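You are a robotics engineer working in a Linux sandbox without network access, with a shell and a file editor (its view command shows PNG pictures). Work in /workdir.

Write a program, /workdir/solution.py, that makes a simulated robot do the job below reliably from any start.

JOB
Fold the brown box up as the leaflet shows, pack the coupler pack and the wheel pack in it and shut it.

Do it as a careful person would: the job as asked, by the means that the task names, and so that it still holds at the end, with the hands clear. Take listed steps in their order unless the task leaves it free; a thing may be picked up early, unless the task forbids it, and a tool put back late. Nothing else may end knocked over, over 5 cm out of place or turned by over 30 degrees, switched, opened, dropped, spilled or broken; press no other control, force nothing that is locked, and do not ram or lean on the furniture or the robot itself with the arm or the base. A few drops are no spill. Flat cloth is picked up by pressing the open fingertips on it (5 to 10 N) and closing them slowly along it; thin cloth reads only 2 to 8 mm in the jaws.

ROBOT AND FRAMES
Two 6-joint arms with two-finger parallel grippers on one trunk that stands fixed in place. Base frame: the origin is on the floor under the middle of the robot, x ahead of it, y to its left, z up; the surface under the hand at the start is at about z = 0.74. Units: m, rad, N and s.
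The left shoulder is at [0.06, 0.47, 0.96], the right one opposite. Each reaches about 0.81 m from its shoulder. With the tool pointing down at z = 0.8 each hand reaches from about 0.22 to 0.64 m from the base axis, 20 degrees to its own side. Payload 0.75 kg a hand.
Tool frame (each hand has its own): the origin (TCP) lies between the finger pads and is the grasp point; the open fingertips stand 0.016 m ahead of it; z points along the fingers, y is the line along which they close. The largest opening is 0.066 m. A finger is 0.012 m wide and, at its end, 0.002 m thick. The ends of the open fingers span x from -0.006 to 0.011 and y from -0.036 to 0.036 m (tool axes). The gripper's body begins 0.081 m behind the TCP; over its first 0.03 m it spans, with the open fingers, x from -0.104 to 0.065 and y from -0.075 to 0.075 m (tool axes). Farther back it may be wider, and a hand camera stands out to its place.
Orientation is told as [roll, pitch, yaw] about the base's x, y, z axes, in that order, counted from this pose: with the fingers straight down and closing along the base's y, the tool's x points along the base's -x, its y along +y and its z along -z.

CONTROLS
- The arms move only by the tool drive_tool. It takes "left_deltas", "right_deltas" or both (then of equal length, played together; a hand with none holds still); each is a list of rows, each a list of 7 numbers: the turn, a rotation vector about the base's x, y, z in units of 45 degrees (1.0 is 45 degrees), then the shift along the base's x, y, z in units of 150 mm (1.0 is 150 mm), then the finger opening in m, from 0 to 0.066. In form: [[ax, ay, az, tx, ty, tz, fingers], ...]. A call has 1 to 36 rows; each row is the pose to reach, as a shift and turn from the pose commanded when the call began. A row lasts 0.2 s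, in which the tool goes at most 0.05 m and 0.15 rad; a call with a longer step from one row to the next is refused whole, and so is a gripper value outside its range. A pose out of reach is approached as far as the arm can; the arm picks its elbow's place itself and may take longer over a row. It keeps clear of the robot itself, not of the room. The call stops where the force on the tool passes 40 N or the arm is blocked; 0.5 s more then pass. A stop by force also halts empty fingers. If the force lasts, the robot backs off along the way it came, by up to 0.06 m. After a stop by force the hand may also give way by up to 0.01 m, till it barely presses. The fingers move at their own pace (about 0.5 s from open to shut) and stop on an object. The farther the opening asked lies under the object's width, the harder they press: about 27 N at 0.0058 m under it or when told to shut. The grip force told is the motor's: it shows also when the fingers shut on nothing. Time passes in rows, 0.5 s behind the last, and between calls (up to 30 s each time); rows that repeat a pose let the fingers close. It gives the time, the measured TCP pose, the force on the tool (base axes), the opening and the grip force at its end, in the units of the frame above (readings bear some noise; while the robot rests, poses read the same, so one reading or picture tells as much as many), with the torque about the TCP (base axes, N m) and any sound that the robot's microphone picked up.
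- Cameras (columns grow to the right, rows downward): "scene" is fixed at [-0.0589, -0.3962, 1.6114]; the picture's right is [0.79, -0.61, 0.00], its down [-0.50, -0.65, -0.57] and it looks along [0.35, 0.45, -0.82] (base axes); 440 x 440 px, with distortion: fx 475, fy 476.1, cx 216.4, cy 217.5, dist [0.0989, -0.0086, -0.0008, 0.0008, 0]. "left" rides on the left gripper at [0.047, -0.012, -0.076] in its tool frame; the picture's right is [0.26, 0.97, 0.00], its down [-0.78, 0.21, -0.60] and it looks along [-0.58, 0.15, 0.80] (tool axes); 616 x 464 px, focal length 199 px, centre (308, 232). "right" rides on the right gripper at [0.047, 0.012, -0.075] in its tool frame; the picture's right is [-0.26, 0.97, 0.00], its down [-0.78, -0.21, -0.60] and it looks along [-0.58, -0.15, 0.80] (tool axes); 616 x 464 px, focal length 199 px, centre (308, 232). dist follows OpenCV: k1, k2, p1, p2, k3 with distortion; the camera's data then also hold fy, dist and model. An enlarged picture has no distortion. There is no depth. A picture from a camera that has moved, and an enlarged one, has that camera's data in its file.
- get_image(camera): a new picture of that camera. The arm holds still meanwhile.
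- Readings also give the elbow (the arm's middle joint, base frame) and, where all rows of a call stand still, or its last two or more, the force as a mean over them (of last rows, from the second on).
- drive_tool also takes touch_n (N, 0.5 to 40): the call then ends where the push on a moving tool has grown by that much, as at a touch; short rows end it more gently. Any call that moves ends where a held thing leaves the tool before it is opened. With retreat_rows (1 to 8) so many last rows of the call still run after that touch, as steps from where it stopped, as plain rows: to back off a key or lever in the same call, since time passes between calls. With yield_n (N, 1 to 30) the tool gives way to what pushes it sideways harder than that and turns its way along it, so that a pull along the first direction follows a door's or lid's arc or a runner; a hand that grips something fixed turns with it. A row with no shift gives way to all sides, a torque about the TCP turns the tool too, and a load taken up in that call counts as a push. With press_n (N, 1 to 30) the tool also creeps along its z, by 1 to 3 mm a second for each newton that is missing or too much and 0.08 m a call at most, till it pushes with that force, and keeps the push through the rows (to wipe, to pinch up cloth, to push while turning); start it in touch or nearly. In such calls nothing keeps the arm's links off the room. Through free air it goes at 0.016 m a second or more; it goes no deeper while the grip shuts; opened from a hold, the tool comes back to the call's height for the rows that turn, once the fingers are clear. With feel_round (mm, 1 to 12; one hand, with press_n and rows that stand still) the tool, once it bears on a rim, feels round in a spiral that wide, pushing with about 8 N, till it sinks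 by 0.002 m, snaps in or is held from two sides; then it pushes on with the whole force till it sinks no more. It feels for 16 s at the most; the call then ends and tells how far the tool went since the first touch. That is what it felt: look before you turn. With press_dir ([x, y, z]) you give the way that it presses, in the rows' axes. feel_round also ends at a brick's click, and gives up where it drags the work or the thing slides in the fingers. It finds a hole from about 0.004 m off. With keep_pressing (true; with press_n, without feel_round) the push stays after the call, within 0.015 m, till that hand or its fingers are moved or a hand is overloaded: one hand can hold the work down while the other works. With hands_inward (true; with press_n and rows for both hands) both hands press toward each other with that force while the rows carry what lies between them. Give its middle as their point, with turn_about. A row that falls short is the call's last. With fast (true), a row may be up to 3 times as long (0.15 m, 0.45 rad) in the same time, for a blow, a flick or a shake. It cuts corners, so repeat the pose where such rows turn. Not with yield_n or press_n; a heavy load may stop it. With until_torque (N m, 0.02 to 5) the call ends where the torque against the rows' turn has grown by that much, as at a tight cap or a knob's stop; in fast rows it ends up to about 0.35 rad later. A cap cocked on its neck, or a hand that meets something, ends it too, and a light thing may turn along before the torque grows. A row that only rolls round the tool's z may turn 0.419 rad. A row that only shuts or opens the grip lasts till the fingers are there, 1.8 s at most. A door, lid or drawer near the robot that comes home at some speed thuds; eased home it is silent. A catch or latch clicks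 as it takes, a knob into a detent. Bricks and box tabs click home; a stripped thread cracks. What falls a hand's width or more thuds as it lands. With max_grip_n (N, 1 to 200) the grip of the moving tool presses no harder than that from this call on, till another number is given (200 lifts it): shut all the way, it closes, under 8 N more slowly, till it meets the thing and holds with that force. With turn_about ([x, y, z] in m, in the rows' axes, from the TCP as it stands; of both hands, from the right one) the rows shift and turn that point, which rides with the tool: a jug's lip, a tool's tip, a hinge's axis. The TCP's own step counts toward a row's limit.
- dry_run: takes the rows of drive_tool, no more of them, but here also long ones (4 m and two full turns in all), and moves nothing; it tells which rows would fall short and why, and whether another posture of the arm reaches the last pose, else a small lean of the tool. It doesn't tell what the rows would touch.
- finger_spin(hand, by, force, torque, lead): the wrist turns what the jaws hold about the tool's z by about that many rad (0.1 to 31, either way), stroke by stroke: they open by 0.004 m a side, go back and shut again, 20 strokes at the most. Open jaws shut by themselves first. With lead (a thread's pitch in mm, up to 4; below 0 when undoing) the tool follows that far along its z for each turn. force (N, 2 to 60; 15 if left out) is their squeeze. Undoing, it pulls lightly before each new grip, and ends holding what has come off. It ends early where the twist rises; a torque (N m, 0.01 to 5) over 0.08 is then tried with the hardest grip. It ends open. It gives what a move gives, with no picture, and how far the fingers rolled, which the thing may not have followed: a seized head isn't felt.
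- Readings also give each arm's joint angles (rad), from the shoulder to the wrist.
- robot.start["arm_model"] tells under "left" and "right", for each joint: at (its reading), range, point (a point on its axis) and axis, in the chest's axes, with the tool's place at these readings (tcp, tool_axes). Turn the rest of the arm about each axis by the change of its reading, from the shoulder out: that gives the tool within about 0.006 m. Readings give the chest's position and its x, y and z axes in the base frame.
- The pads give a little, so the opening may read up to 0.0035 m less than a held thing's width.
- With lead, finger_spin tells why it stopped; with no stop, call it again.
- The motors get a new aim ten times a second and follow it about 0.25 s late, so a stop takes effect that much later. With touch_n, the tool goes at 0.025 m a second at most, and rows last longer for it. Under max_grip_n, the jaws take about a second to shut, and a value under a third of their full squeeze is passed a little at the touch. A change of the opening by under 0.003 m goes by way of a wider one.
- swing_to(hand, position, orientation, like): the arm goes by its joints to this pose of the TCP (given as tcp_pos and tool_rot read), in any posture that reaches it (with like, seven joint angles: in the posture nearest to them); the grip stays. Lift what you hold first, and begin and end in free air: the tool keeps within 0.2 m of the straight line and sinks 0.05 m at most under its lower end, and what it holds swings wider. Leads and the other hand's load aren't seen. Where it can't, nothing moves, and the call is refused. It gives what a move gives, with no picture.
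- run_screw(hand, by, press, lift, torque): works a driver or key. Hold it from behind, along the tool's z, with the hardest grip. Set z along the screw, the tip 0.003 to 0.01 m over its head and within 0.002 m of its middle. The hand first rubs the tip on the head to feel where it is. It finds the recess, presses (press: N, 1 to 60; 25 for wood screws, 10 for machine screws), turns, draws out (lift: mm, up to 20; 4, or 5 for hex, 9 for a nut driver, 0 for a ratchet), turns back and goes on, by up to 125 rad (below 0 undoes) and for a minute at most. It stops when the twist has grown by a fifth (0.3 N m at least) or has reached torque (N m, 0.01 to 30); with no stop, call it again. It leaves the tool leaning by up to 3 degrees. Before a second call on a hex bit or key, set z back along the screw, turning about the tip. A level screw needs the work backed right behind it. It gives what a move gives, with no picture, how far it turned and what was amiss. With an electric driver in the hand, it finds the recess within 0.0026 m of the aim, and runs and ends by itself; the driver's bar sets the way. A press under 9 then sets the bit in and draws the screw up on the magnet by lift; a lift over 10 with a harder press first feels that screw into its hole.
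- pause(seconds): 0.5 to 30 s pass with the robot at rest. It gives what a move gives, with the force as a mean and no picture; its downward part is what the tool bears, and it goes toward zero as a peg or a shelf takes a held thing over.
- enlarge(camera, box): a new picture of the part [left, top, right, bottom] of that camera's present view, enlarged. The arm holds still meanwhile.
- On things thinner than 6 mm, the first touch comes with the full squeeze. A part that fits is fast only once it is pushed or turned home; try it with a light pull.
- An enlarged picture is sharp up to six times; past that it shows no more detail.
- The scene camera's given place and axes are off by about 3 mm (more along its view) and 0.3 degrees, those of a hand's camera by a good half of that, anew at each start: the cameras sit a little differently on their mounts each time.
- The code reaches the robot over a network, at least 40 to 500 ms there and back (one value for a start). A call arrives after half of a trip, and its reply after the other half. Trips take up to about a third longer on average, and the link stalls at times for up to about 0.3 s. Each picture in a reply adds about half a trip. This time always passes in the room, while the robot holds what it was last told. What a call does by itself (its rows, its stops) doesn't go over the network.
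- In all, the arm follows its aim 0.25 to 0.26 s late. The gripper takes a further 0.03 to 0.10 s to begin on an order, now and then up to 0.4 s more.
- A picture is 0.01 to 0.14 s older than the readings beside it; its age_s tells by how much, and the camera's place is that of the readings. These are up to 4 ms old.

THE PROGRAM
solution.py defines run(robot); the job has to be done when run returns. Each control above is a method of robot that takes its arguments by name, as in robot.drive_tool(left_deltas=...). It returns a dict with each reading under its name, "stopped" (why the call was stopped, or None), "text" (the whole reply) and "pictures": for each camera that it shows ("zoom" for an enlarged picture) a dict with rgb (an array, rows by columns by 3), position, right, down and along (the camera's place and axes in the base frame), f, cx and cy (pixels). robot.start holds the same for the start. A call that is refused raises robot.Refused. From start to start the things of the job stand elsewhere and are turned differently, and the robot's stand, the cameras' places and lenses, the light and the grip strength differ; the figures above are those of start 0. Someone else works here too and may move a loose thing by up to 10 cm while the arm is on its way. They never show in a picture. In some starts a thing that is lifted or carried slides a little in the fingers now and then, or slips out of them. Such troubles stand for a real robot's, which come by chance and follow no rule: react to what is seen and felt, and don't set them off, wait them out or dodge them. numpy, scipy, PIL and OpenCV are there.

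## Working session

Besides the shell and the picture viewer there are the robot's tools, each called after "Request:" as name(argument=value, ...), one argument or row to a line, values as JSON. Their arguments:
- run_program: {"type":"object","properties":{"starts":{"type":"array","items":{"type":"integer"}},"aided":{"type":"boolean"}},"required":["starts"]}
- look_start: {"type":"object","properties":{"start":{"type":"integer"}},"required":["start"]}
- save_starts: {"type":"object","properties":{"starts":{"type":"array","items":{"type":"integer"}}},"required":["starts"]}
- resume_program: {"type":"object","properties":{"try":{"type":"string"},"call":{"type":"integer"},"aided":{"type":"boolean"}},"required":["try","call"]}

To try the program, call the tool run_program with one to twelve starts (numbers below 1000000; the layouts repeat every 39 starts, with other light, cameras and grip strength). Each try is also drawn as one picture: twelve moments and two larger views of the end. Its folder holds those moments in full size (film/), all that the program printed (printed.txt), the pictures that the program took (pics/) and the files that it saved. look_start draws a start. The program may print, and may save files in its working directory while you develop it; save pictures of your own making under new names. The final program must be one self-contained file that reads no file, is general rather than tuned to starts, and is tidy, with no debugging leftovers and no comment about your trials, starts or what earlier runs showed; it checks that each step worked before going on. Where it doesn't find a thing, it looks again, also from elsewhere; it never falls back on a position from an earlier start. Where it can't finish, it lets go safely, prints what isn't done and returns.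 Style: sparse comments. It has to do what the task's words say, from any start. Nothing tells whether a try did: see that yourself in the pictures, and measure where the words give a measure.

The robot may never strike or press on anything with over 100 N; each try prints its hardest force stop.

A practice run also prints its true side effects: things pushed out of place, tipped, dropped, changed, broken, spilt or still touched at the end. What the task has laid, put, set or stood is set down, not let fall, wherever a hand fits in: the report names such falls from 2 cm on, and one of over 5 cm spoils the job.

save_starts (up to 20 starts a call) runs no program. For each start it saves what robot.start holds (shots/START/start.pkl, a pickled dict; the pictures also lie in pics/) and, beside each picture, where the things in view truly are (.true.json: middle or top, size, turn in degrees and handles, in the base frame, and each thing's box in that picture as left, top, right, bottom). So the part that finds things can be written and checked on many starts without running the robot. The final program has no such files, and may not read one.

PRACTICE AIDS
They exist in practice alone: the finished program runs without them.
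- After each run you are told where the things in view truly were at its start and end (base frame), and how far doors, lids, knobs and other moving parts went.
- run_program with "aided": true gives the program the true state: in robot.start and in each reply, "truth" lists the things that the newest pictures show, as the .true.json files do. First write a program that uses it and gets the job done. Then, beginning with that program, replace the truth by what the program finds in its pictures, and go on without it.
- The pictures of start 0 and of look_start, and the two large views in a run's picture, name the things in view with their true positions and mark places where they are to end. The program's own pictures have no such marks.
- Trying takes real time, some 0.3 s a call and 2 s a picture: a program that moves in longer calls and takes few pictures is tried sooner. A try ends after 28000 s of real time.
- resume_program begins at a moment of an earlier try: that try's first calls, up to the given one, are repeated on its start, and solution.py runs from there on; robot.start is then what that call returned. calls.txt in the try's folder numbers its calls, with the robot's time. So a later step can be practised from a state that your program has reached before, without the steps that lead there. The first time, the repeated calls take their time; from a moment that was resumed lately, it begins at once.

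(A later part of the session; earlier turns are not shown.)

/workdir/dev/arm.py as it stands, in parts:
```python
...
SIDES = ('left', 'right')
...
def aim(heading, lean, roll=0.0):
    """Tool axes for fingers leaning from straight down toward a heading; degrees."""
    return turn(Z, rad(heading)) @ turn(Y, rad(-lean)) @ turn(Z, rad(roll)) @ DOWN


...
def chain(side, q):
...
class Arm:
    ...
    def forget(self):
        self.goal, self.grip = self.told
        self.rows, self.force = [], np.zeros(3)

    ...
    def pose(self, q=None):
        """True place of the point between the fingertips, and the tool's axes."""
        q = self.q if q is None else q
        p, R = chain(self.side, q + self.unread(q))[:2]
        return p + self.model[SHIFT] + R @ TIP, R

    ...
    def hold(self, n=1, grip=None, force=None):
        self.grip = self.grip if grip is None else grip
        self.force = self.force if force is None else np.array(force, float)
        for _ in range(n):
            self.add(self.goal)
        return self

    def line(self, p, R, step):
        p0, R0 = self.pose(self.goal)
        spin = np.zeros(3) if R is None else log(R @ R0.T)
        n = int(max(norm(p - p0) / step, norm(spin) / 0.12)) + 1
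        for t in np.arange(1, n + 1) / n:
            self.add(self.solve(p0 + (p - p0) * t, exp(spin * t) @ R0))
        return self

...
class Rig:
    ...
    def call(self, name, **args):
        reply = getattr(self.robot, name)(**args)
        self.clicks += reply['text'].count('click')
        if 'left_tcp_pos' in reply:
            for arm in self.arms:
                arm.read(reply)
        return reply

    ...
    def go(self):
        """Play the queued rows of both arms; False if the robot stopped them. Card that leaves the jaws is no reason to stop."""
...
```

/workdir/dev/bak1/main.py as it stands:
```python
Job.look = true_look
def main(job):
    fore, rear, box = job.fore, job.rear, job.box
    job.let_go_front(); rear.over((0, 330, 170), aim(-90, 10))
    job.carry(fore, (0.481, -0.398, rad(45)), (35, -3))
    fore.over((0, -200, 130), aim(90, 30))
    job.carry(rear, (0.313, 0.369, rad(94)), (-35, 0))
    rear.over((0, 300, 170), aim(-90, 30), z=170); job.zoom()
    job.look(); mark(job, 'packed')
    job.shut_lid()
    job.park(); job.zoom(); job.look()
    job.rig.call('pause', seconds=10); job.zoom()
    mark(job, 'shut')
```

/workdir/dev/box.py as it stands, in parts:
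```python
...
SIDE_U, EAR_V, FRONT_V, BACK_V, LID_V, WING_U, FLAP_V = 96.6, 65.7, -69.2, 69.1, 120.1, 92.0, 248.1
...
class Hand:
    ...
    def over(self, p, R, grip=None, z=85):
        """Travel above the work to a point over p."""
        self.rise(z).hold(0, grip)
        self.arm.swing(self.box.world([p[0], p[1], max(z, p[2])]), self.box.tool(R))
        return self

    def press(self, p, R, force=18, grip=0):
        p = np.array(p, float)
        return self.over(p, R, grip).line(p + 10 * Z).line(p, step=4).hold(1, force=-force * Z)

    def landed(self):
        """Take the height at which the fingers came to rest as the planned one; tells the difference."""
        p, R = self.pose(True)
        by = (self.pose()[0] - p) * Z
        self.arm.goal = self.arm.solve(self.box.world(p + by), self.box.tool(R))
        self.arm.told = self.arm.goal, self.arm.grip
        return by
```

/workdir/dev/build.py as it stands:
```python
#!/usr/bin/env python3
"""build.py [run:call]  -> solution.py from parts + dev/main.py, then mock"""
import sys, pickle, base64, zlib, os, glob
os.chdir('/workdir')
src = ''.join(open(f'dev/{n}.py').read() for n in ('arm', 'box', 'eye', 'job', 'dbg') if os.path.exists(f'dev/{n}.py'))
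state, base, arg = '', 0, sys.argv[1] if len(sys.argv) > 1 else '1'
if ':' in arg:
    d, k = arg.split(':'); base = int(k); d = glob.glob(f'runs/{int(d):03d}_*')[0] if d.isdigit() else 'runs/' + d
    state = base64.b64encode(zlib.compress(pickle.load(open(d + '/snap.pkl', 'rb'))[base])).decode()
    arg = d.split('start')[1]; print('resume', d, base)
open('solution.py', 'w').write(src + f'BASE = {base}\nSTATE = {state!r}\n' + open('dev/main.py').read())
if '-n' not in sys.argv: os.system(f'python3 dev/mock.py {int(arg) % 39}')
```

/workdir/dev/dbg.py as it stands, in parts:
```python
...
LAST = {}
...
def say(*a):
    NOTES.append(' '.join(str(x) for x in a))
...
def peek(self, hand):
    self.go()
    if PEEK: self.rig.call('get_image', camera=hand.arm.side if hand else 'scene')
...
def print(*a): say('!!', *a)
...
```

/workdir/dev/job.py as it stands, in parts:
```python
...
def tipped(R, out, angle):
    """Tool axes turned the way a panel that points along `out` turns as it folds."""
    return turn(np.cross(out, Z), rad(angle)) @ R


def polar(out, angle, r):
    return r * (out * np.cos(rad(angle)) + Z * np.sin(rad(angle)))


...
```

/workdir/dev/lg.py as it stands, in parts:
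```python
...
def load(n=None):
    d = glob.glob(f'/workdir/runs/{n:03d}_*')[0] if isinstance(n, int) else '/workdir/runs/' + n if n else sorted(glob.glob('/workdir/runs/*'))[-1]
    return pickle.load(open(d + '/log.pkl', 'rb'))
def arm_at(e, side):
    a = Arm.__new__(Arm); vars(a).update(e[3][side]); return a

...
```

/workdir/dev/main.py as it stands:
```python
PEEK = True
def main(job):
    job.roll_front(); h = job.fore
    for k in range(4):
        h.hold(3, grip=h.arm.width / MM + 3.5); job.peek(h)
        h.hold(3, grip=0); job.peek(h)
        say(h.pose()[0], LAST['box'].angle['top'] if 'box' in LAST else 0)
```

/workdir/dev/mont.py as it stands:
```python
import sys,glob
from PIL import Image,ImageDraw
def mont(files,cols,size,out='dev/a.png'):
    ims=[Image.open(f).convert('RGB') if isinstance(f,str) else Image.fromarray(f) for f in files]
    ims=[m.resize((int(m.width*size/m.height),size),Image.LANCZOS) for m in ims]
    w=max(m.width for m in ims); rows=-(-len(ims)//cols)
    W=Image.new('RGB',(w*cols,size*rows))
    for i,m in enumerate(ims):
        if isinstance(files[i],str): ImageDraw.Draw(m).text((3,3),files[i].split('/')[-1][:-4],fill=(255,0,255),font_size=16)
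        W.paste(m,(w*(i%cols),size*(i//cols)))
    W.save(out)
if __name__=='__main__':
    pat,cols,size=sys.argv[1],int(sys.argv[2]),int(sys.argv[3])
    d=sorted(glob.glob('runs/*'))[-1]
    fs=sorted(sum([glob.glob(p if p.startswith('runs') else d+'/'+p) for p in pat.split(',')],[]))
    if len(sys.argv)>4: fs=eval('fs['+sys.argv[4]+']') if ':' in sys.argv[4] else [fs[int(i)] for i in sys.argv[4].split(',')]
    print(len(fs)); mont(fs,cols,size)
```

View /workdir/start0/pics/000_scene.png

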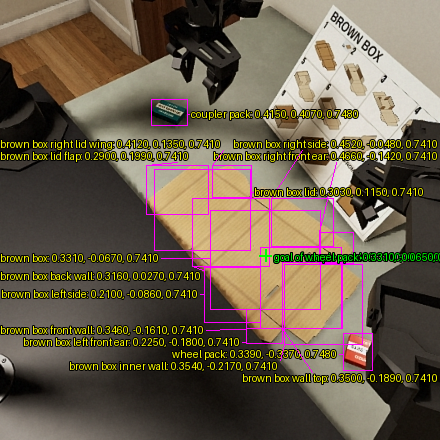

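```bash
cd /workdir && ls runs/046_start1 runs/046_start1/film | head -40; cat runs/046_start1/notes.txt | cut -c1-200 | head -150; cat dev/mock.py
```

```text
runs/046_start1:
calls.txt
film
film.png
log.pkl
looks.pkl
notes.txt
pics
printed.txt
snap.pkl
solution.py

runs/046_start1/film:
00_0s.png
01_28s.png
02_53s.png
03_87s.png
04_121s.png
05_160s.png
06_196s.png
07_253s.png
08_319s.png
09_409s.png
10_491s.png
11_608s.png
## survey 18 t22 at 353 -10 -7.5 err -4.4 -0.5 0.2 q0.95/12
## edge 0.195 leaflet [ 685. -206.  605.  206.] [array([ 460., -400.]), array([310., 355.])]
19 t28 act l: e -0,1,-1 F 1,1,16 w0.0/24 r: e 0,0,-1 F 2,1,10 w0.0/24
20 t29 achieve l: e 2,3,-0 F 9,-3,0 w0.0/24 r: e -6,1,-2 F -11,-6,13 w0.0/23
## look 23 t32 at 369 -9 -2.0 err -4.9 0.2 0.2 q0.97/2
24 t39 raise_side l: e 0,0,-1 F 3,-1,20 w39.9/0
25 t44 raise_side r: e -1,-2,-3 F -7,-6,6 w65.3/0
26 t46 raise_side r: e -2,-7,1 F 21,8,5 w66.0/1
27 t50 raise_side r: e -1,-9,-2 F 20,6,-5 w66.0/1
  28 pic r 369 -12 -4.2 fs=25
29 t53 raise_side r: e -15,-2,-12 F 1,1,3 w65.8/0
  30 pic r 369 -12 -4.2 fs=6
32 t66 achieve r: e 3,-1,1 F 1,-0,-5 w65.6/0
## look 35 t72 at 363 -9 -4.3 err -4.5 -0.3 0.2 q0.96/2 fs=6(6)
36 t76 act l: e -1,-0,-0 F 2,-0,17 w0.0/24 r: e -2,1,-1 F 0,3,9 w0.0/23
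37 t78 achieve l: e 0,3,-0 F 8,-4,-1 w0.0/23 r: e -7,2,-1 F -10,-5,10 w0.0/23
## look 40 t80 at 370 -8 -1.4 err -4.9 0.9 0.2 q0.97/2
41 t88 raise_side l: e -2,-1,-1 F 4,-3,22 w39.9/0
42 t92 raise_side r: e -0,-1,-2 F -12,-8,5 w66.0/0
43 t94 raise_side r: e -3,-8,0 F 18,6,4 w66.0/0
44 t98 raise_side r: e -2,-7,0 F 18,5,-4 w66.0/1
  45 pic r 371 -11 -3.4 fs=29
46 t102 raise_side r: e 1,-0,8 F 8,2,10 w66.0/0
  47 pic r 371 -11 -3.4 fs=143 ffe=-15 fbe=-15
49 t114 achieve r: e 2,0,3 F 0,1,-4 w66.0/0
## look 52 t121 at 365 -9 -3.5 err -4.4 -0.3 0.1 q0.87/2 fs=88(88) ffe=0(-16) fbe=0(-16)
53 t125 act l: e -2,-1,-1 F 2,-1,15 w0.0/24 r: e -3,0,-1 F 2,1,8 w0.0/24
54 t127 achieve l: e -5,-1,-0 F -8,2,13 w0.0/23 r: e -6,-1,-1 F -9,-5,10 w0.0/24
## look 57 t130 at 398 -10 -0.4 err -5.2 0.1 0.3 q0.87/2 ffe=0(-16) fbe=0(-16)
58 t137 raise_side l: e -2,-1,-1 F 2,-2,18 w39.8/0
59 t140 raise_side r: e -1,0,-2 F -0,0,7 w66.0/0
60 t143 raise_side r: e 2,1,-0 F -10,-5,15 w66.0/0
61 t146 raise_side r: e 14,1,4 F 0,0,-6 w66.0/0
  62 pic r 404 -9 -0.5 ns=3
## look 65 t153 at 397 -7 -0.3 err -5.0 0.0 0.2 q0.88/2 ns=2(3) ffe=0(-16) fbe=0(-16)
66 t160 raise_side l: e -2,-1,-1 F 2,-3,17 w39.6/0
67 t164 raise_side r: e -2,-1,-3 F -2,-3,8 w66.0/0
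68 t166 raise_side r: e 2,0,1 F -10,-8,18 w66.0/1
69 t169 raise_side r: e -1,-0,-5 F -9,-3,-8 w66.0/0
  70 pic r 403 -6 -0.3 ns=23
71 t173 raise_side r: e -1,3,5 F -14,-12,17 w66.0/0
  72 pic r 403 -5 -0.2 ns=145 nfe=-20 nbe=-20
74 t186 achieve r: e -2,3,1 F 1,1,-6 w66.0/0
## look 77 t192 at 396 -3 -0.2 err -4.3 -0.4 0.1 q0.75/2 ns=92(91) ffe=0(-16) nfe=0(-30) fbe=0(-16) nbe=0(-30)
78 t196 act l: e -2,-1,-0 F 3,-2,13 w0.0/23 r: e 0,-0,-1 F 3,4,7 w0.0/24
79 t198 achieve l: e 0,2,-0 F 8,-3,-0 w0.0/24 r: e 1,-3,-1 F 7,4,1 w0.0/24
## look 82 t200 at 374 -8 -2.1 err -4.8 -0.5 0.3 q0.77/2 ffe=0(-16) nfe=0(-30) fbe=0(-16) nbe=0(-30)
83 t204 act l: e 0,1,0 F -1,3,29 w65.3/0
84 t208 fold_ear r: e 4,-1,12 F 7,4,4 w2.4/30
85 t215 fold_ear r: e 3,4,12 F -11,-10,8 w1.9/31
  86 pic r 382 -8 -2.0 fs=91 ffe=144
89 t231 fold_ear r: e 3,0,5 F 3,-1,11 w1.9/30
90 t238 fold_ear r: e 6,4,6 F 1,-3,3 w1.9/30
  91 pic r 382 -8 -2.0 fs=88 ns=88 ffe=85 nfe=142 back=-2
93 t249 achieve r: e 4,0,1 F 1,1,-5 w29.9/0
## look 96 t253 at 374 -6 -1.7 err -5.8 0.9 0.1 q0.88/2 ffe=92(85) nfe=104(84) fbe=0(-16) nbe=0(-30)
97 t257 act r: e 0,-1,-2 F -1,-2,24 w65.6/0
98 t262 fold_ear l: e 2,-1,11 F 9,-7,1 w1.9/30
99 t269 fold_ear l: e 1,-4,10 F -13,13,6 w1.9/30
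  100 pic l 381 -6 -2.1 fs=91 fbe=151 back=0
103 t285 fold_ear l: e -3,1,18 F -1,3,1 w5.3/1 !! stopped in row 7 (left hand): the force on the tool passed its limit at 48 N (the readings are from after the stop); the commanded
!! While trying to turn the ears in: a hand was stopped on its way.
104 t288 let_go l: e 2,-6,10 F 0,1,-6 w23.0/0
105 t290 let_go r: e 14,6,19 F 7,5,-6 w66.0/0
## look 108 t297 at 386 -12 -3.8 err -5.3 -0.2 0.2 q0.79/2 ns=92(75) nfe=104(84) fbe=89(151) nbe=-28(-16)
109 t301 act l: e -2,1,-0 F 2,1,19 w0.0/24 r: e -2,-3,-2 F -4,-2,11 w0.0/23
110 t302 achieve l: e 2,2,-0 F 9,-4,3 w0.0/23 r: e 0,-3,-1 F 8,4,1 w0.0/23
## look 113 t305 at 372 -11 -3.5 err -4.7 -1.1 0.0 q0.81/2 ns=92(75) nfe=104(84) fbe=89(151) nbe=-28(-17)
114 t309 act r: e 0,-1,-1 F -1,-1,24 w65.6/0
115 t316 fold_ear l: e 1,0,22 F -1,2,1 w32.1/0 !! stopped in row 35 (left hand): the force on the tool passed its limit at 51 N (the readings are from after the stop); the commande
!! While trying to turn the ears in: a hand was stopped on its way.
116 t319 let_go l: e 1,-6,8 F 0,0,-6 w50.2/0
117 t322 let_go r: e 9,9,18 F 6,4,-5 w66.0/0
## look 120 t328 at 374 -12 -4.1 err -5.4 -0.4 0.2 q0.85/2 ns=92(83) nfe=104(84) fbe=87(151) nbe=-24(-18)
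121 t332 act r: e 0,-1,-1 F -4,-3,22 w65.8/0
123 t347 fold_ear l: e 7,-3,13 F -4,12,13 w1.9/29
  124 pic l 382 -13 -4.5 ns=92 fbe=89 nbe=150 front=-0
126 t358 achieve l: e 1,2,-1 F 0,1,-5 w29.9/0
## look 129 t363 at 376 -15 -4.4 err -4.4 -0.5 0.2 q0.97/2 nfe=104(84) fbe=93(89) nbe=90(88)
130 t366 rock l: e -1,2,-3 F 8,-2,0 w66.0/0 r: e -2,1,2 F 0,2,3 w29.9/0
131 t368 rock r: e -2,2,1 F 1,0,8 w1.9/30
132 t373 rock r: e 2,4,6 F -3,-10,5 w1.9/30
133 t375 achieve r: e 1,2,1 F 0,-1,-4 w29.9/0
## look 136 t377 at 376 -12 -4.9 err -5.1 0.3 0.2 q0.93/2 nfe=104(84) front=17(13) top=1(1) inner=-7(1)
137 t384 roll_front l: e -1,-0,-1 F 0,1,20 w19.6/0
139 t394 roll_front r: e 3,4,6 F -3,-5,7 w65.8/0
  140 pic r 382 -11 -4.7 fs=86 ns=88 ffe=92 nfe=90 front=90 top=52 inner=34
141 t395 roll_front r: e 3,1,4 F -4,-6,6 w48.1/1
  142 pic r 382 -11 -4.6 ffe=89 front=87 top=63 inner=35
143 t396 roll_front r: e 2,-1,1 F -4,-7,5 w41.3/1
  144 pic r 382 -11 -4.6 fs=89 top=86
145 t398 roll_front r: e -2,2,-1 F -2,-1,6 w31.3/1
  146 pic r 382 -11 -4.6 fs=90 ns=90 front=89 top=97 inner=53
147 t400 roll_front r: e -1,3,2 F 7,13,-5 w11.9/30
  148 pic r 382 -12 -4.8 top=71 inner=103
149 t402 roll_front r: e 3,0,2 F 1,1,-6 w25.7/0
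## look 152 t409 at 374 -9 -4.9 err -5.8 1.1 -0.0 q0.88/2 nfe=104(87) front=52(50) top=72(51) inner=37(58)
153 t417 roll_front l: e 1,-2,-1 F 2,-1,20 w19.9/0
154 t424 roll_front r: e 2,2,1 F -3,-4,3 w66.0/1
  155 pic r 380 -10 -4.9 front=64
156 t426 roll_front r: e 1,-5,-5 F -7,-10,1 w49.5/7
  157 pic r 380 -10 -4.9 ffe=88 nfe=88 front=73 top=43 inner=75
158 t427 roll_front r: e 2,-3,-0 F -5,-11,7 w44.5/18
  159 pic r 380 -10 -4.9 fs=90 ffe=91 nfe=91 front=78 top=18 inner=106
160 t429 roll_front r: e 2,3,8 F -4,-6,13 w38.8/20
  161 pic r 380 -10 -4.8 nfe=89 front=86 top=16 inner=120
162 t430 roll_front r: e 0,-1,0 F 1,2,-0 w31.6/0 !! stopped in row 1 (right hand): the held thing left the tool; the commanded pose is now the measured one
!! While trying to lock the front wall: a hand was stopped on its way.
163 t434 let_go l: e 12,-14,30 F 6,-6,-4 w37.9/0
164 t434 let_go r: e 1,2,-69 F 0,-0,1 w30.4/3 !! stopped in row 2 (right hand): the held thing left the tool; the commanded pose is now the measured one
## look 167 t440 at 379 11 -4.5 err -5.6 0.5 -0.0 q0.87/2 nfe=104(87) front=52(50) top=64(41) inner=38(64)
168 t444 act l: e -2,1,-1 F -6,8,27 w0.0/24 r: e 3,-1,4 F 2,-1,12 w0.0/21
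169 t446 achieve l: e 3,2,-0 F 8,1,9 w0.0/24 r: e -4,-3,-4 F 6,8,-4 w0.0/21
## look 178 t460 at 368 -10 -2.9 err -11.8 -23.1 0.0 q0.12/6 nfe=104(84) front=52(17) top=64(40) inner=38(64)
!! While trying to lock the front wall: the box was lost from sight.
179 t463 let_go l: e -1,-1,1 F 1,-1,-5 w66.0/0
180 t466 let_go r: e -0,-1,3 F 1,2,-4 w66.0/0
## look 183 t468 at 374 11 -2.9 err -5.7 -2.5 -0.0 q0.75/2 nfe=104(84) front=27(17) top=8(40) inner=95(64)
184 t472 act l: e -1,-1,0 F 2,-0,13 w0.0/23 r: e 1,3,4 F 3,4,11 w0.0/22
185 t474 achieve l: e 2,1,0 F -4,5,10 w0.0/23 r: e -1,4,4 F 7,10,2 w0.0/21
## look 188 t476 at 370 -6 -3.2 err -4.6 -0.7 0.2 q0.68/2 nfe=104(84) front=27(16) top=8(41) inner=95(68)
189 t484 roll_front l: e -1,-1,-2 F -1,-2,16 w20.4/0
190 t491 roll_front r: e 1,2,1 F -3,-4,5 w66.0/0
  191 pic r 375 -5 -3.5 ffe=93 nfe=94 front=21 top=64 inner=92
192 t493 roll_front r: e -0,-1,-2 F -6,-8,2 w48.1/0
  193 pic r 375 -5 -3.5 top=59 inner=90
194 t494 roll_front r: e -0,-2,-4 F -5,-8,4 w41.1/0
  195 pic r 375 -5 -3.5 ffe=90 nfe=90 front=17 inner=95
196 t495 roll_front r: e -2,-3,-6 F -5,-7,3 w30.9/0
  197 pic r 375 -5 -3.5 ffe=86 nfe=88 front=8 top=69 inner=112
198 t497 roll_front r: e -1,-2,-5 F 7,10,-5 w0.0/24
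  199 pic r 375 -5 -3.5 ffe=85 nfe=84 front=14 top=41 inner=68
200 t500 roll_front r: e 2,0,2 F -0,1,-4 w25.0/0
## look 203 t507 at 368 -2 -3.4 err -4.7 1.2 0.1 q0.79/2 nfe=104(84) front=15(14) top=30(35) inner=70(62)
204 t514 roll_front l: e -0,-0,-1 F 3,-1,21 w20.1/0
206 t523 roll_front r: e 2,3,2 F -2,-4,5 w66.0/0
  207 pic r 374 -2 -3.3 ns=92 ffe=95 nfe=95 front=23 top=63 inner=91
208 t524 roll_front r: e 0,-0,-1 F -6,-8,3 w48.1/0
  209 pic r 374 -2 -3.3 ffe=94 nfe=94 top=59 inner=89
210 t525 roll_front r: e 0,-1,-3 F -5,-9,4 w41.1/0
  211 pic r 374 -2 -3.3 ffe=91 nfe=91 front=19 top=61 inner=95
212 t527 roll_front r: e -2,-3,-5 F -3,-5,4 w30.9/0
  213 pic r 374 -2 -3.3 ffe=88 nfe=88 front=11 top=68 inner=111
214 t528 roll_front r: e -0,-1,-2 F 7,10,-4 w0.0/23
  215 pic r 374 -2 -3.3 ns=90 ffe=85 nfe=84 front=14 top=41 inner=68
216 t531 roll_front r: e 3,2,2 F -1,0,-4 w25.0/0
## look 219 t538 at 367 1 -3.0 err -4.9 0.7 0.2 q0.86/2 nfe=104(84) front=12(14) top=63(37) inner=39(64)
220 t546 roll_front l: e 1,-1,-1 F -1,0,16 w20.2/0
222 t554 roll_front r: e 3,2,15 F -9,-15,24 w66.0/0
  223 pic r 374 2 -2.7 ns=92 ffe=95 nfe=93 front=28 top=69 inner=61
import sys, pickle, os, json, glob, numpy as np
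from scipy.spatial import cKDTree
S = {}; exec(compile(open('/workdir/solution.py').read(), '/workdir/solution.py', 'exec'), S)
src = sys.argv[1] if len(sys.argv) > 1 else '1'
start = pickle.load(open(f'/workdir/shots/{src}/start.pkl', 'rb'))
start['truth'] = sum([json.load(open(f))['things'] for f in glob.glob(f'/workdir/shots/{src}/pics/*.true.json')], [])
os.makedirs('/tmp/mock' + src, exist_ok=True); os.chdir('/tmp/mock' + src)
def blk(x0, x1, y, d0, d1):
    return np.array(np.meshgrid(*[np.linspace(a, b, int(abs(b - a) / 11) + 2) for a, b in ((x0, x1), (-y, y), (-d0, -d1))])).reshape(3, -1).T
BODY = np.vstack([blk(-30, 22, 75, 92, 120), blk(-117, -70, 21, 108, 152), blk(-70, -30, 20, 130, 150), blk(38, 62, 25, 86, 108), blk(-38, 22, 22, 120, 160), blk(-35, 35, 35, 160, 235)])
def cloud(a, q, w):
    p, R = a.pose(q); f = [(x * (4 + 0.39 * min(d, 62)), s * (w * 500 + t * (2 + 0.37 * min(d, 62))), -d) for d in range(15, 91, 12) for x in (-1, 0, 1) for s in (-1, 1) for t in (0.15, 1)]
    P = S['chain'](a.side, q)[2]
    return p + np.vstack([f, BODY]) * 1e-3 @ R.T, np.linspace(P[4], P[2], 14)
WORST = {}
def check(rig):
    n = max(len(a.rows) for a in rig.arms)
    seq = [([r[:2] for r in a.rows] + [(a.goal, a.grip)] * n)[:n] for a in rig.arms]
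    who = [f.name for f in S['traceback'].extract_stack() if f.filename.endswith('solution.py') and f.name not in ('run', 'go', 'main', 'peek', 'look', 'work', 'achieve', 'act', 'pinched', 'picture')]
    ln = [f.lineno for f in S['traceback'].extract_stack() if f.filename.endswith('solution.py') and f.name not in ('run', 'go', 'peek', 'true_look', 'look')][-1]
    w = {}
    for i in range(n):
        (A, fa), (B, fb) = [cloud(a, *s[i]) for a, s in zip(rig.arms, seq)]
        ta, tb = cKDTree(A), cKDTree(B); P = np.vstack([A, B])
        v = dict(hands=min(ta.query(B)[0].min(), ta.query(fb)[0].min() - 0.035, tb.query(fa)[0].min() - 0.035) - 0.02,
                 table=P[:, 2].min() - 0.742, platform=np.maximum(P[:, 0] - 0.178, P[:, 2] - 0.86).min(),
                 leaf=(np.interp(P[:, 1], LEAF[:, 1], LEAF[:, 0]) - 0.01 - (P[:, 0] - 0.36 * (P[:, 2] - 0.74)))[(P[:, 2] < 1.02) & (abs(P[:, 1] - LEAF[:, 1].mean()) < 0.22)].min(initial=1),
                 stretch=min(0.598 - np.linalg.norm(f[0] - S['shoulder'](a.side)) for f, a in zip((fa, fb), rig.arms)),
                 sing=(min(abs(s[i][0][4]) for s in seq) - 0.17) / 10)
        for k, x in v.items():
            if x < w.get(k, (0,))[0]: w[k] = (x, i)
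    if w: WORST[f"{'/'.join(who)}:{ln} " + ' '.join(f'{k} {x * 1000:.0f}@{i}/{n}' for k, (x, i) in w.items())] = 1
go = S['Rig'].go
def go2(self): check(self); return go(self)
S['Rig'].go = go2
class Mock:
    Refused = RuntimeError
    mock = True
    def __init__(s): s.start = start; s.t = 0
    def reply(s):
        r = dict(start); r.update(pictures={}, text='', stopped=None, clock=round(s.t, 1))
        for a in S['JOB'][0].rig.arms:
            m = -S['SIGN'][a.side]
            r[a.side + '_joint angles'] = np.insert(a.goal * [m, 1, 1, m, 1, m], 2, 0); r[a.side + '_width'] = a.grip
        return r
    def drive_tool(s, **a):
        s.t += 0.2 * len(a.get('left_deltas', a.get('right_deltas'))) + 0.7
        return s.reply()
    def pause(s, seconds): s.t += seconds; return s.reply()
    def get_image(s, camera, **a): return dict(pictures={camera: start['pictures'].get(camera)}, text='', truth=[])
    enlarge = get_image
m = Mock()
T = {t['name']: t for t in start['truth']}
LEAF = pickle.load(open('/workdir/dev/leaf.pkl', 'rb'))[int(src)]
class V:
    def __init__(s, p, arm=None): s.arm = arm
def find_pack(views, name, around=(0.4, 0), within=0.6):
    p = S['JOB'][0].spots.get(name, np.r_[T[name]['centre'][:2], 0.74])
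    return p if np.linalg.norm(p[:2] - around[:2]) < within else None
def pinched(self, hand, name, *a):
    self.go()
    if name == 'front wall': self.rig.clicks += 0.5
S.update(View=V, find_blank=lambda s: S['true_box'](T), fit=lambda *a, **k: 0, agreement=lambda *a: 1, track=lambda *a: True, measure_mount=lambda v: 0,
         find_edge=lambda v: 0.29 if src == '16' else 0.2, find_leaflet=lambda v: LEAF, find_pack=find_pack,
         measure_pack=lambda v, n, p: (p, S['turn'](S['Z'], np.radians(T[n]['yaw']))[:, 0]))
S['Job'].pinched = pinched
S['run'](m)
t = open('notes.txt').read()
print('\n'.join(WORST))
print('\n'.join(dict.fromkeys(l for l in t.split('\n') if l.startswith('!!'))), f'mock {m.t:.0f} s')
```

```bash
cd /workdir && printf 'PEEK = True\ndef main(job):\n    job.work()\n' > dev/main.py && cat dev/lg.py && for s in 15 2 16; do echo == $s; head -75 runs/046_start$s/notes.txt | cut -c1-150 | grep -v 'pic l' | head -48; done
```

```text
import pickle, glob, sys, os
exec(''.join(open(f'/workdir/dev/{n}.py').read() for n in ('arm', 'box', 'eye', 'job', 'dbg') if os.path.exists(f'/workdir/dev/{n}.py')))
del print
def load(n=None):
    d = glob.glob(f'/workdir/runs/{n:03d}_*')[0] if isinstance(n, int) else '/workdir/runs/' + n if n else sorted(glob.glob('/workdir/runs/*'))[-1]
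    return pickle.load(open(d + '/log.pkl', 'rb'))
def arm_at(e, side):
    a = Arm.__new__(Arm); vars(a).update(e[3][side]); return a

import json
from mont import mont
def shot(k):
    st = pickle.load(open(f'/workdir/shots/{k}/start.pkl', 'rb'))
    return st, {t['name']: t for f in glob.glob(f'/workdir/shots/{k}/pics/*.true.json') for t in json.load(open(f))['things']}
def draw(view, box, k=1, crop=False):
    im = cv2.resize(view.rgb, None, fx=k, fy=k, interpolation=cv2.INTER_CUBIC)
    def dots(P, c):
        for p in view.project(P): cv2.circle(im, tuple(np.int32(((p + .5) * k - .5) * 16)), 16, c, -1, cv2.LINE_AA, 4)
    _, P0, _, free = outline(view, box); dots(P0[~free], (0, 255, 255)); dots(P0[free], (128, 128, 255))
    _, P, _, g = gaps(view, box, 0.003); ok = abs(g) < 0.0025; dots(P[ok], (0, 0, 255)); dots(P[~ok], (255, 0, 0))
    if crop:
        p = view.project(P0) * k; a, b = np.int32(np.maximum(p.min(0) - 10, 0)), np.int32(p.max(0) + 10); im = im[a[1]:b[1], a[0]:b[0]]
    return im
== 15
## survey 18 t22 at 293 -63 -18.2 err 2.1 0.2 -0.1 q0.95/12
## edge 0.19 leaflet [ 526. -160.  504.  260.] [array([ 415., -420.]), array([325., 285.])]
19 t28 locate l: e 2,1,-0 F 7,-6,-2 w66.1/0 r: e 0,-1,-1 F 8,2,1 w66.1/0
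21 t32 carry l: e 1,1,-1 F 2,-1,4 w66.1/0
23 t33 carry l: e 0,1,-2 F 1,-1,4 w48.2/27
24 t37 carry l: e 2,1,-1 F 2,-2,5 w48.2/27
25 t38 carry l: e 1,1,-2 F 2,-1,9 w48.2/26
27 t40 achieve l: e 1,1,-2 F -2,-1,-6 w58.2/0
## look 30 t43 at 293 -62 -18.2 err 2.2 0.7 -0.1 q0.96/2
31 t47 act l: e -1,1,-1 F 4,-2,12 w0.0/21 r: e -1,-1,-2 F 3,1,12 w0.0/21
32 t50 achieve l: e -1,1,1 F 6,-6,-0 w0.0/21 r: e -3,-4,-2 F -10,-9,13 w0.0/21
## look 35 t53 at 328 -13 -3.1 err 1.9 0.9 -0.1 q0.97/2
36 t61 raise_side l: e -0,1,-1 F -2,4,22 w39.8/0
37 t65 raise_side r: e 1,-1,-1 F 0,-0,6 w65.5/0
38 t67 raise_side r: e -3,-7,1 F 22,8,4 w66.1/1
39 t71 raise_side r: e -17,2,-3 F 10,8,-5 w65.8/0
  40 pic r 322 -16 -4.8 
## look 43 t77 at 324 -14 -5.0 err 1.9 0.5 -0.1 q0.97/2 fs=-0(0)
44 t82 act l: e -1,0,-1 F 1,3,18 w0.0/22 r: e 1,-1,-1 F 3,4,11 w0.0/21
45 t83 achieve l: e 1,2,0 F 9,-4,-1 w0.0/20 r: e -4,-2,-1 F -10,-6,12 w0.0/21
## look 48 t86 at 327 -9 -2.0 err 1.8 0.5 -0.0 q0.97/2
49 t94 raise_side l: e -1,-1,-0 F -1,-1,25 w39.8/0
50 t98 raise_side r: e 1,-0,-1 F 2,1,6 w65.5/0
51 t100 raise_side r: e -2,-6,0 F 23,8,3 w66.1/0
52 t104 raise_side r: e -17,4,-3 F 10,9,-6 w65.8/0
  53 pic r 322 -13 -3.7 
## look 56 t110 at 323 -10 -3.8 err 1.9 0.7 -0.1 q0.97/2 fs=-0(0)
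57 t118 raise_side l: e -1,-1,-0 F -1,4,22 w39.8/0
58 t122 raise_side r: e 1,-1,-2 F -1,-1,5 w65.5/0
59 t124 raise_side r: e -3,-7,-0 F 22,8,4 w66.1/0
60 t128 raise_side r: e -21,4,-4 F 10,7,-6 w65.8/0
  61 pic r 318 -13 -5.3 fs=3
## look 64 t135 at 320 -11 -5.5 err 2.3 0.5 -0.1 q0.97/2 fs=3(3)
65 t139 act l: e -1,-1,0 F 2,1,17 w0.0/21 r: e -0,1,-1 F 4,3,12 w0.0/20
66 t141 achieve l: e 2,1,-0 F 9,-5,1 w0.0/21 r: e -5,1,-1 F -10,-5,11 w0.0/21
## look 69 t144 at 327 -9 -2.1 err 2.1 0.6 0.0 q0.97/2
70 t151 raise_side l: e -1,-1,-0 F 1,4,24 w40.0/0
71 t155 raise_side r: e 1,-1,-2 F -3,-2,7 w65.5/0
72 t157 raise_side r: e -3,-6,1 F 19,7,4 w66.1/0
73 t161 raise_side r: e -1,-6,-2 F 16,6,-6 w66.1/0
  74 pic r 322 -13 -3.3 fs=27
75 t165 raise_side r: e 4,1,7 F 10,2,14 w66.1/0
  76 pic r 322 -13 -3.3 fs=143 ffe=-16 fbe=-16
78 t178 achieve r: e 1,1,1 F -1,-0,-6 w65.8/0
## look 81 t184 at 323 -11 -4.0 err 1.9 0.4 -0.0 q0.79/2 fs=93(93) ffe=0(-35) fbe=0(-35)
82 t188 act l: e -0,-2,-0 F 1,2,16 w0.0/20 r: e 2,-0,-2 F 3,2,9 w0.0/21
83 t192 achieve l: e -3,-1,-1 F -9,4,16 w0.0/20 r: e -4,-0,-3 F -14,-8,10 w0.0/22
## look 86 t195 at 387 -11 6.5 err 1.8 0.1 -0.0 q0.83/2 ffe=0(-22) fbe=0(-35)
== 2
## survey 18 t21 at 435 18 5.8 err 1.1 4.0 0.2 q0.97/12
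## edge 0.195 leaflet [ 627. -229.  583.  189.] [array([ 335., -320.]), array([410., 295.])]
19 t27 locate l: e 0,-0,-2 F 7,-2,0 w66.0/0 r: e -1,-0,-3 F 1,1,4 w66.0/0
  20 pic r 434 14 5.5 
## look 23 t30 at 435 18 5.7 err 1.2 4.0 0.2 q0.98/2
24 t34 act l: e 0,1,-0 F -0,-0,11 w0.0/20 r: e -0,-1,-2 F 3,2,13 w0.0/21
25 t37 achieve l: e 3,3,1 F 7,-4,3 w0.0/21 r: e 2,-3,-1 F 7,2,-1 w0.0/21
## look 28 t40 at 384 14 3.2 err 1.5 3.7 0.2 q0.98/2
29 t44 act l: e -1,1,0 F 2,-2,11 w0.0/21 r: e -1,-0,-2 F 2,-1,12 w0.0/22
30 t45 achieve l: e 2,3,-0 F -2,5,10 w0.0/21 r: e 0,-3,-2 F 7,4,-1 w0.0/21
## look 33 t48 at 377 13 2.2 err 1.7 3.2 0.2 q0.99/2
34 t55 raise_side r: e -1,-0,-2 F -2,-1,23 w40.0/0
35 t60 raise_side l: e 1,1,-1 F 1,-1,5 w66.0/0
36 t62 raise_side l: e -4,7,1 F 24,-9,4 w66.0/0
37 t65 raise_side l: e -18,-4,-3 F 12,-11,-5 w66.0/0
## look 41 t72 at 372 14 4.3 err 1.2 3.5 0.2 q0.98/2 fs=2(3)
42 t79 raise_side r: e -0,0,-2 F 2,3,20 w39.9/0
43 t83 raise_side l: e 1,1,-1 F -12,9,7 w65.7/0
44 t86 raise_side l: e -3,7,2 F 23,-8,4 w66.0/0
45 t89 raise_side l: e -3,6,-1 F 18,-6,-6 w66.0/0
47 t93 raise_side l: e 2,0,7 F 14,-7,12 w66.0/1
50 t105 achieve l: e 1,-0,2 F 1,-0,-5 w66.0/0
## look 53 t112 at 366 14 6.4 err 1.5 3.5 0.3 q0.88/2 fs=90(90) ffe=0(-23) fbe=0(-23)
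54 t116 act l: e -1,-0,-0 F 2,0,12 w0.0/21 r: e -2,1,-2 F 3,1,12 w0.0/21
55 t118 achieve l: e -4,-1,0 F -10,6,14 w0.0/22 r: e -2,-1,-2 F -6,-5,14 w0.0/21
## look 58 t120 at 400 11 1.2 err 1.4 3.6 0.1 q0.89/2 ffe=0(-23) fbe=0(-23)
59 t128 raise_side r: e -1,-0,-2 F -2,0,19 w39.9/0
60 t131 raise_side l: e -1,1,-3 F -0,3,8 w65.9/0
61 t134 raise_side l: e 2,-0,1 F -8,2,19 w66.0/0
62 t137 raise_side l: e 11,0,4 F 0,0,-4 w66.0/0
## look 66 t144 at 398 7 1.2 err 1.1 3.4 0.2 q0.88/2 ns=5(5) ffe=0(-23) fbe=0(-23)
67 t151 raise_side r: e -1,1,-2 F -4,-2,20 w40.0/0
68 t154 raise_side l: e -2,0,-2 F -0,0,8 w65.9/0
69 t157 raise_side l: e 2,-1,0 F -12,9,19 w66.0/0
70 t160 raise_side l: e 0,-1,-4 F -8,0,-7 w66.0/0
72 t164 raise_side l: e -2,-4,6 F -12,8,17 w66.0/0
75 t177 achieve l: e -0,-2,-1 F 1,-1,-5 w66.0/0
## look 78 t183 at 398 4 1.0 err 1.2 3.4 0.3 q0.74/2 ns=92(91) ffe=0(-23) nfe=0(-28) fbe=0(-23) nbe=0(-28)
79 t187 act l: e -0,-0,-0 F 3,-2,17 w0.0/21 r: e -2,-0,-2 F 0,-1,12 w0.0/20
80 t188 achieve l: e 3,1,1 F 8,-5,1 w0.0/22 r: e -0,-2,-2 F 6,3,0 w0.0/21
## look 83 t191 at 374 10 2.9 err 1.4 3.8 0.2 q0.75/2 ffe=0(-23) nfe=0(-28) fbe=0(-23) nbe=0(-28)
84 t195 act r: e 0,-1,-1 F -2,-2,28 w65.3/0
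85 t198 fold_ear l: e 16,4,20 F 2,6,17 w0.0/24
!! While trying to turn the ears in: the far front ear is not between the fingers.
86 t201 let_go r: e -1,-0,-2 F 6,4,-5 w66.0/0
87 t204 let_go l: e 3,2,2 F 2,0,-6 w17.9/0
## look 90 t206 at 371 8 3.9 err 1.2 3.6 0.1 q0.73/2 fs=90(72) ffe=-18(-10) nfe=-28(-28) fbe=0(-23) nbe=0(-28)
91 t210 act r: e -1,-0,-2 F 1,3,24 w65.7/0
== 16
## survey 18 t31 at 449 -29 1.4 err 3.1 0.4 0.3 q0.87/12
## edge 0.29 leaflet [ 787. -170.  693.  240.] [array([ 385., -285.]), array([520., 335.])]
19 t38 act l: e -0,2,-0 F 3,-2,16 w0.0/26 r: e 1,-1,-2 F 1,2,9 w0.0/26
20 t41 achieve l: e 3,2,0 F 8,-4,2 w0.0/26 r: e 3,-4,-1 F 9,2,1 w0.0/26
## look 23 t44 at 384 -14 -0.5 err 3.1 0.4 0.2 q0.77/2
24 t50 act l: e 0,-0,-0 F 3,-1,14 w0.0/26 r: e 1,-1,-1 F 2,2,12 w0.0/25
25 t52 achieve l: e 3,1,0 F 9,-5,0 w0.0/26 r: e 3,-1,-1 F 8,5,1 w0.0/25
## look 28 t55 at 374 -11 -0.5 err 3.3 -0.0 0.2 q0.78/2
29 t64 raise_side l: e -0,-0,-0 F 1,-1,20 w39.9/0
30 t69 raise_side r: e 0,2,-2 F -3,-3,4 w66.0/0
31 t72 raise_side r: e -3,-5,-1 F 25,12,4 w66.0/0
32 t76 raise_side r: e -17,7,-2 F 14,11,-5 w66.0/0
  33 pic r 367 -13 -2.8 fs=5
## look 39 t89 at 369 -11 -2.5 err 3.2 -0.1 0.3 q0.67/4 fs=5(5)
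40 t97 raise_side l: e -2,-0,-0 F 1,0,22 w39.9/0
41 t103 raise_side r: e -1,0,-3 F 1,1,3 w66.0/0
42 t105 raise_side r: e -3,-6,1 F 19,7,6 w66.0/0
43 t109 raise_side r: e -1,-6,-1 F 19,5,-6 w66.0/0
  44 pic r 363 -13 -4.4 fs=26
45 t114 raise_side r: e 2,2,8 F 14,6,14 w66.0/0
  46 pic r 363 -13 -4.4 fs=144 ffe=-21 fbe=-21
48 t128 achieve r: e 1,0,1 F -1,-1,-5 w66.0/0
## look 51 t135 at 364 -11 -4.8 err 3.3 0.2 0.2 q0.63/2 fs=94(94) ffe=0(-38) fbe=0(-38)
52 t141 act l: e -0,-0,-0 F 2,-0,18 w0.0/26 r: e -1,2,-2 F 4,4,12 w0.0/23
53 t144 achieve l: e -4,-1,-0 F -12,5,14 w0.0/26 r: e -4,1,-2 F -13,-8,11 w0.0/23
## look 56 t148 at 449 -11 -0.3 err 3.1 0.2 0.3 q0.69/2 ffe=0(-38) fbe=0(-38)
57 t157 raise_side l: e -1,-1,-1 F 7,-6,17 w39.9/0
58 t161 raise_side r: e -2,-0,-3 F 0,0,3 w66.0/0
59 t164 raise_side r: e -7,-0,-5 F -20,-11,17 w66.0/0
60 t168 raise_side r: e 15,1,8 F -1,-0,-5 w66.0/0
  61 pic r 445 -11 -0.6 
## look 64 t176 at 446 -8 -0.2 err 2.8 0.1 0.3 q0.78/2 ns=-5(0) ffe=0(-38) fbe=0(-38)
65 t185 raise_side l: e 0,-1,-2 F -3,-1,18 w39.6/0
66 t189 raise_side r: e -1,1,-2 F 2,3,4 w66.0/0
67 t191 raise_side r: e -5,0,-5 F -18,-9,14 w66.0/0
68 t196 raise_side r: e 15,1,6 F -1,-1,-5 w66.0/0
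  69 pic r 442 -8 -0.6 
## look 75 t209 at 443 -5 -0.1 err 3.0 0.3 0.4 q0.68/4 ns=-1(0) ffe=0(-38) fbe=0(-38)
76 t217 act l: e 0,1,0 F 4,-2,11 w0.0/24 r: e -0,-1,-2 F -3,1,9 w0.0/25
77 t219 achieve l: e -3,3,-0 F -10,7,13 w0.0/24 r: e -4,0,-2 F -11,-5,12 w0.0/25
## look 80 t222 at 451 -9 -0.1 err 3.2 0.5 0.4 q0.84/2 ffe=0(-38) fbe=0(-38)
81 t231 raise_side l: e -1,1,-1 F 9,-8,16 w39.9/0
82 t235 raise_side r: e -3,0,-3 F 1,1,2 w65.4/0
83 t238 raise_side r: e -10,-0,-5 F -22,-14,18 w66.0/2
84 t242 raise_side r: e 18,-1,8 F 1,2,-5 w65.4/0
  85 pic r 447 -8 -0.5 
## look 88 t249 at 448 -6 -0.1 err 2.9 0.4 0.3 q0.86/2 ns=-1(0) ffe=0(-38) fbe=0(-38)
89 t259 raise_side l: e -1,-0,-1 F 8,-6,16 w39.9/0
```

```bash
cd /workdir/dev && cat > t6.py <<'E'
from lg import *
for run, ks in (('046_start15', (36,37,38,39,49,50,51,52,70,71,72,73)), ('046_start16', (57,58,59,60,81,82,83,84)), ('046_start1', (58,59,60,61,66,67,68,69))):
    L = load(run); print(run)
    for k in ks:
        e = L[k - 1]
        print(k, *[f"{s[0]} p {(arm_at(e, s).pose()[0] * 1000).round(1)} cmd-meas {((e[3][s]['sent'][0] - chain(s, e[3][s]['q'])[0]) * 1000).round(1)} F {np.round(e[2][s + '_wrist_force'])}" for s in SIDES])
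E
python3 t6.py; grep -n "press_n" -r /workdir/runs/*/calls.txt | cut -c1-60 | awk -F/ '{print $4}' | uniq -c
```

```text
046_start15
36 l p [284.5  32.7 746. ] cmd-meas [ -5.5   7.6 -16.4] F [-2.  4. 22.] r p [ 360.9 -135.5 1003.5] cmd-meas [-1.2  0.7 21.4] F [ 2.  1. -2.]
37 l p [283.9  32.3 746. ] cmd-meas [ -4.8   8.  -16.4] F [-2.  4. 24.] r p [448.8 -45.2 744.7] cmd-meas [1.8 0.5 3.9] F [ 0. -0.  6.]
38 l p [282.1  31.4 746. ] cmd-meas [ -3.2   8.9 -16.4] F [-3.  4. 24.] r p [436.9 -50.9 745.3] cmd-meas [-17.6   8.8   3.5] F [22.  8.  4.]
39 l p [282.1  31.3 746.1] cmd-meas [ -3.2   9.  -16.5] F [-2.  3. 23.] r p [415.8 -41.2 766.5] cmd-meas [ 4.3  6.7 30.5] F [10.  8. -5.]
49 l p [282.9  32.8 746.5] cmd-meas [ -4.9  10.  -16.7] F [-1. -1. 25.] r p [ 361.4 -135.4 1004.9] cmd-meas [-1.5  0.7 20.3] F [ 2.  1. -3.]
50 l p [282.5  32.8 746.2] cmd-meas [ -4.4  10.  -16.4] F [-1.  4. 22.] r p [449.5 -39.  744.6] cmd-meas [1.7 0.1 4.2] F [2. 1. 6.]
51 l p [280.7  32.  746.2] cmd-meas [ -2.7  10.8 -16.3] F [-3.  3. 24.] r p [437.9 -44.4 744.9] cmd-meas [-18.1   7.8   3.9] F [23.  8.  3.]
52 l p [280.7  32.2 746.1] cmd-meas [ -2.7  10.7 -16.2] F [-3.  2. 22.] r p [416.3 -34.5 766.6] cmd-meas [ 4.3  5.5 30.8] F [10.  9. -6.]
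70 l p [282.1  32.9 746.7] cmd-meas [ -4.7  10.  -16.9] F [ 1.  4. 24.] r p [ 361.3 -133.1 1004.6] cmd-meas [-0.8 -0.7 21.2] F [ 3.  2. -2.]
71 l p [282.5  33.1 746.5] cmd-meas [ -5.1   9.8 -16.6] F [-0.  3. 25.] r p [448.4 -39.8 743.7] cmd-meas [2.  0.7 5. ] F [-3. -2.  7.]
72 l p [280.8  32.1 746.6] cmd-meas [ -3.4  10.8 -16.7] F [-2.  3. 25.] r p [436.8 -44.8 744.5] cmd-meas [-17.8   7.9   3.5] F [19.  7.  4.]
73 l p [280.3  32.8 746.1] cmd-meas [ -2.9  10.1 -16.2] F [-2.  3. 24.] r p [432.2 -44.4 764.7] cmd-meas [-9.4 15.1 30. ] F [16.  6. -6.]
046_start16
57 l p [492.4  29.6 745.8] cmd-meas [ -9.   10.9 -25.5] F [ 7. -6. 17.] r p [ 359.  -134.8  998.3] cmd-meas [-1.9 -1.8 18.8] F [5. 6. 1.]
58 l p [492.4  29.4 745.7] cmd-meas [ -9.   11.1 -25.4] F [ 6. -5. 20.] r p [324.1 -36.  743.4] cmd-meas [1.4 0.9 3.4] F [0. 0. 3.]
59 l p [491.9  29.8 745.1] cmd-meas [ -8.5  10.7 -24.7] F [ 7. -6. 20.] r p [327.6 -35.8 738.5] cmd-meas [21.1 -6.1  0. ] F [-20. -11.  17.]
60 l p [492.2  29.6 746.3] cmd-meas [ -8.8  10.9 -25.9] F [ 2. -3. 21.] r p [356.2 -34.8 776.8] cmd-meas [ 7.7  8.1 28.3] F [-1. -0. -5.]
81 l p [495.5  34.2 745.9] cmd-meas [ -9.9   9.2 -25.5] F [ 9. -8. 16.] r p [ 362.1 -134.4 1004.8] cmd-meas [-1.1 -0.1 20.5] F [ 1.  1. -2.]
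82 l p [495.2  34.4 745.6] cmd-meas [ -9.7   9.  -25.2] F [ 7. -6. 19.] r p [326.2 -32.9 743. ] cmd-meas [1.8 0.3 3.9] F [1. 1. 2.]
83 l p [495.1  34.7 745. ] cmd-meas [ -9.5   8.7 -24.6] F [ 7. -6. 18.] r p [326.6 -33.4 737.8] cmd-meas [24.6 -6.2  0.3] F [-22. -14.  18.]
84 l p [495.   34.5 746.2] cmd-meas [ -9.5   8.9 -25.8] F [ 4. -5. 20.] r p [361.2 -33.9 775.7] cmd-meas [ 8.6  9.1 30.4] F [ 1.  2. -5.]
046_start1
58 l p [441.2  31.4 745.9] cmd-meas [ -8.   10.1 -23. ] F [ 2. -2. 18.] r p [ 360.8 -133.9 1004.7] cmd-meas [-0.7  0.3 21.8] F [ 2.  2. -2.]
59 l p [441.1  31.2 746.1] cmd-meas [ -8.   10.3 -23.2] F [ 1. -2. 20.] r p [274.4 -33.7 744.1] cmd-meas [0.2 0.2 2.4] F [-0.  0.  7.]
60 l p [442.   31.9 746.1] cmd-meas [ -8.8   9.6 -23.2] F [ 2. -3. 19.] r p [285.8 -33.1 743.9] cmd-meas [11.4 -7.3 -5.2] F [-10.  -5.  15.]
61 l p [442.   31.9 746.1] cmd-meas [ -8.8   9.6 -23.2] F [-0. -0. 21.] r p [304.4 -32.9 773.5] cmd-meas [ 6.7  9.  29.8] F [ 0.  0. -6.]
66 l p [440.   34.2 745.9] cmd-meas [ -8.1   9.8 -22.7] F [ 2. -3. 17.] r p [ 360.6 -134.  1004.5] cmd-meas [-0.1  0.1 22.4] F [ 3.  4. -2.]
67 l p [440.   34.2 745.9] cmd-meas [ -8.1   9.8 -22.7] F [ 2. -3. 18.] r p [272.7 -32.2 743.4] cmd-meas [0.8 1.2 3.2] F [-2. -3.  8.]
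68 l p [440.1  34.4 745.7] cmd-meas [ -8.1   9.6 -22.6] F [ 3. -3. 19.] r p [284.6 -31.1 744.2] cmd-meas [11.6 -6.8 -6.2] F [-10.  -8.  18.]
69 l p [440.9  35.2 745.7] cmd-meas [ -8.9   8.8 -22.6] F [ 3. -2. 19.] r p [288.8 -31.7 761.8] cmd-meas [20.9 10.2 39.1] F [-9. -3. -8.]
```

```bash
cd /workdir && cat > dev/main.py <<'E'
PEEK = True
def main(job):
    s, out, hand = 1, X, job.fore
    job.peek(job.rear)
    off = job.box.place - LAST['box'].place
    job.rear.press((-45, 15, 7), aim(-90, 30, 180), 20, grip=66)
    job.go()
    first = True
    for push, tilt, lean, rows, ylead, down in ((7, 7, 22, 4, 0, 14), (7, 7, 22, 4, 6, 14), (11, 7, 22, 4, 9, 14), (4, 7, 22, 4, 3, 14), (7, 7, 22, 1, 6, 14), (7, 0, 22, 4, 6, 14), (7, 14, 22, 4, 6, 14), (7, 7, 5, 4, 6, 14), (7, 7, 40, 4, 6, 14), (7, 7, 22, 4, 6, 4), (7, -5, 22, 4, 6, 14)):
        R = tipped(aim(90, lean), out, -tilt)
        centre = np.array([s * SIDE_U, -25, 0]) - polar(out, -tilt, 33)
        tip = lambda a: centre + polar(out, a, 50.2)
        start = tip(0) + 8 * out
        try:
            if first: hand.over(start, R, 66)
            first = False
            hand.line(start + 12 * Z, R).line(start + 2 * Z, step=4).hold(1, force=-3 * Z)
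            job.go()
            centre += hand.landed() + 2 * Z
            z0 = hand.pose()[0][2]
            centre += ylead * Y
            hand.line(tip(0), step=3, force=-(push + 1) * out - 2 * Z).hold(3).hold(2, force=-(push + 1) * out - down * Z)
            job.go()
            p1 = hand.pose()[0]
            for a in np.linspace(0, 8, rows + 1)[1:]:
                hand.line(tip(a), force=-push * out)
            job.peek(hand)
            p2 = hand.pose()[0]
            a2 = LAST['box'].angle['far side']
            job.rig.call('pause', seconds=3); job.peek(hand)
            say('##', push, tilt, lean, rows, ylead, down, 'z0', round(z0, 1), 'pre', p1 - start - (z0 - start[2]) * Z, 'lift', p2 - p1, 'edge', round(a2 * 0.876, 1), round(LAST['box'].angle['far side'] * 0.876, 1))
            hand.line(tip(2)).line(start + 3 * Z, force=(0, 0, 0)).line(start + 10 * Z)
            job.peek(hand)
            job.box.place = LAST['box'].place + off
            say('##   rest', round(LAST['box'].angle['far side'] * 0.876, 1))
        except Trouble as t:
            say('##', t); hand.arm.forget()
E
python3 dev/build.py 046_start15:35 -n
```

```text
resume runs/046_start15 35
```

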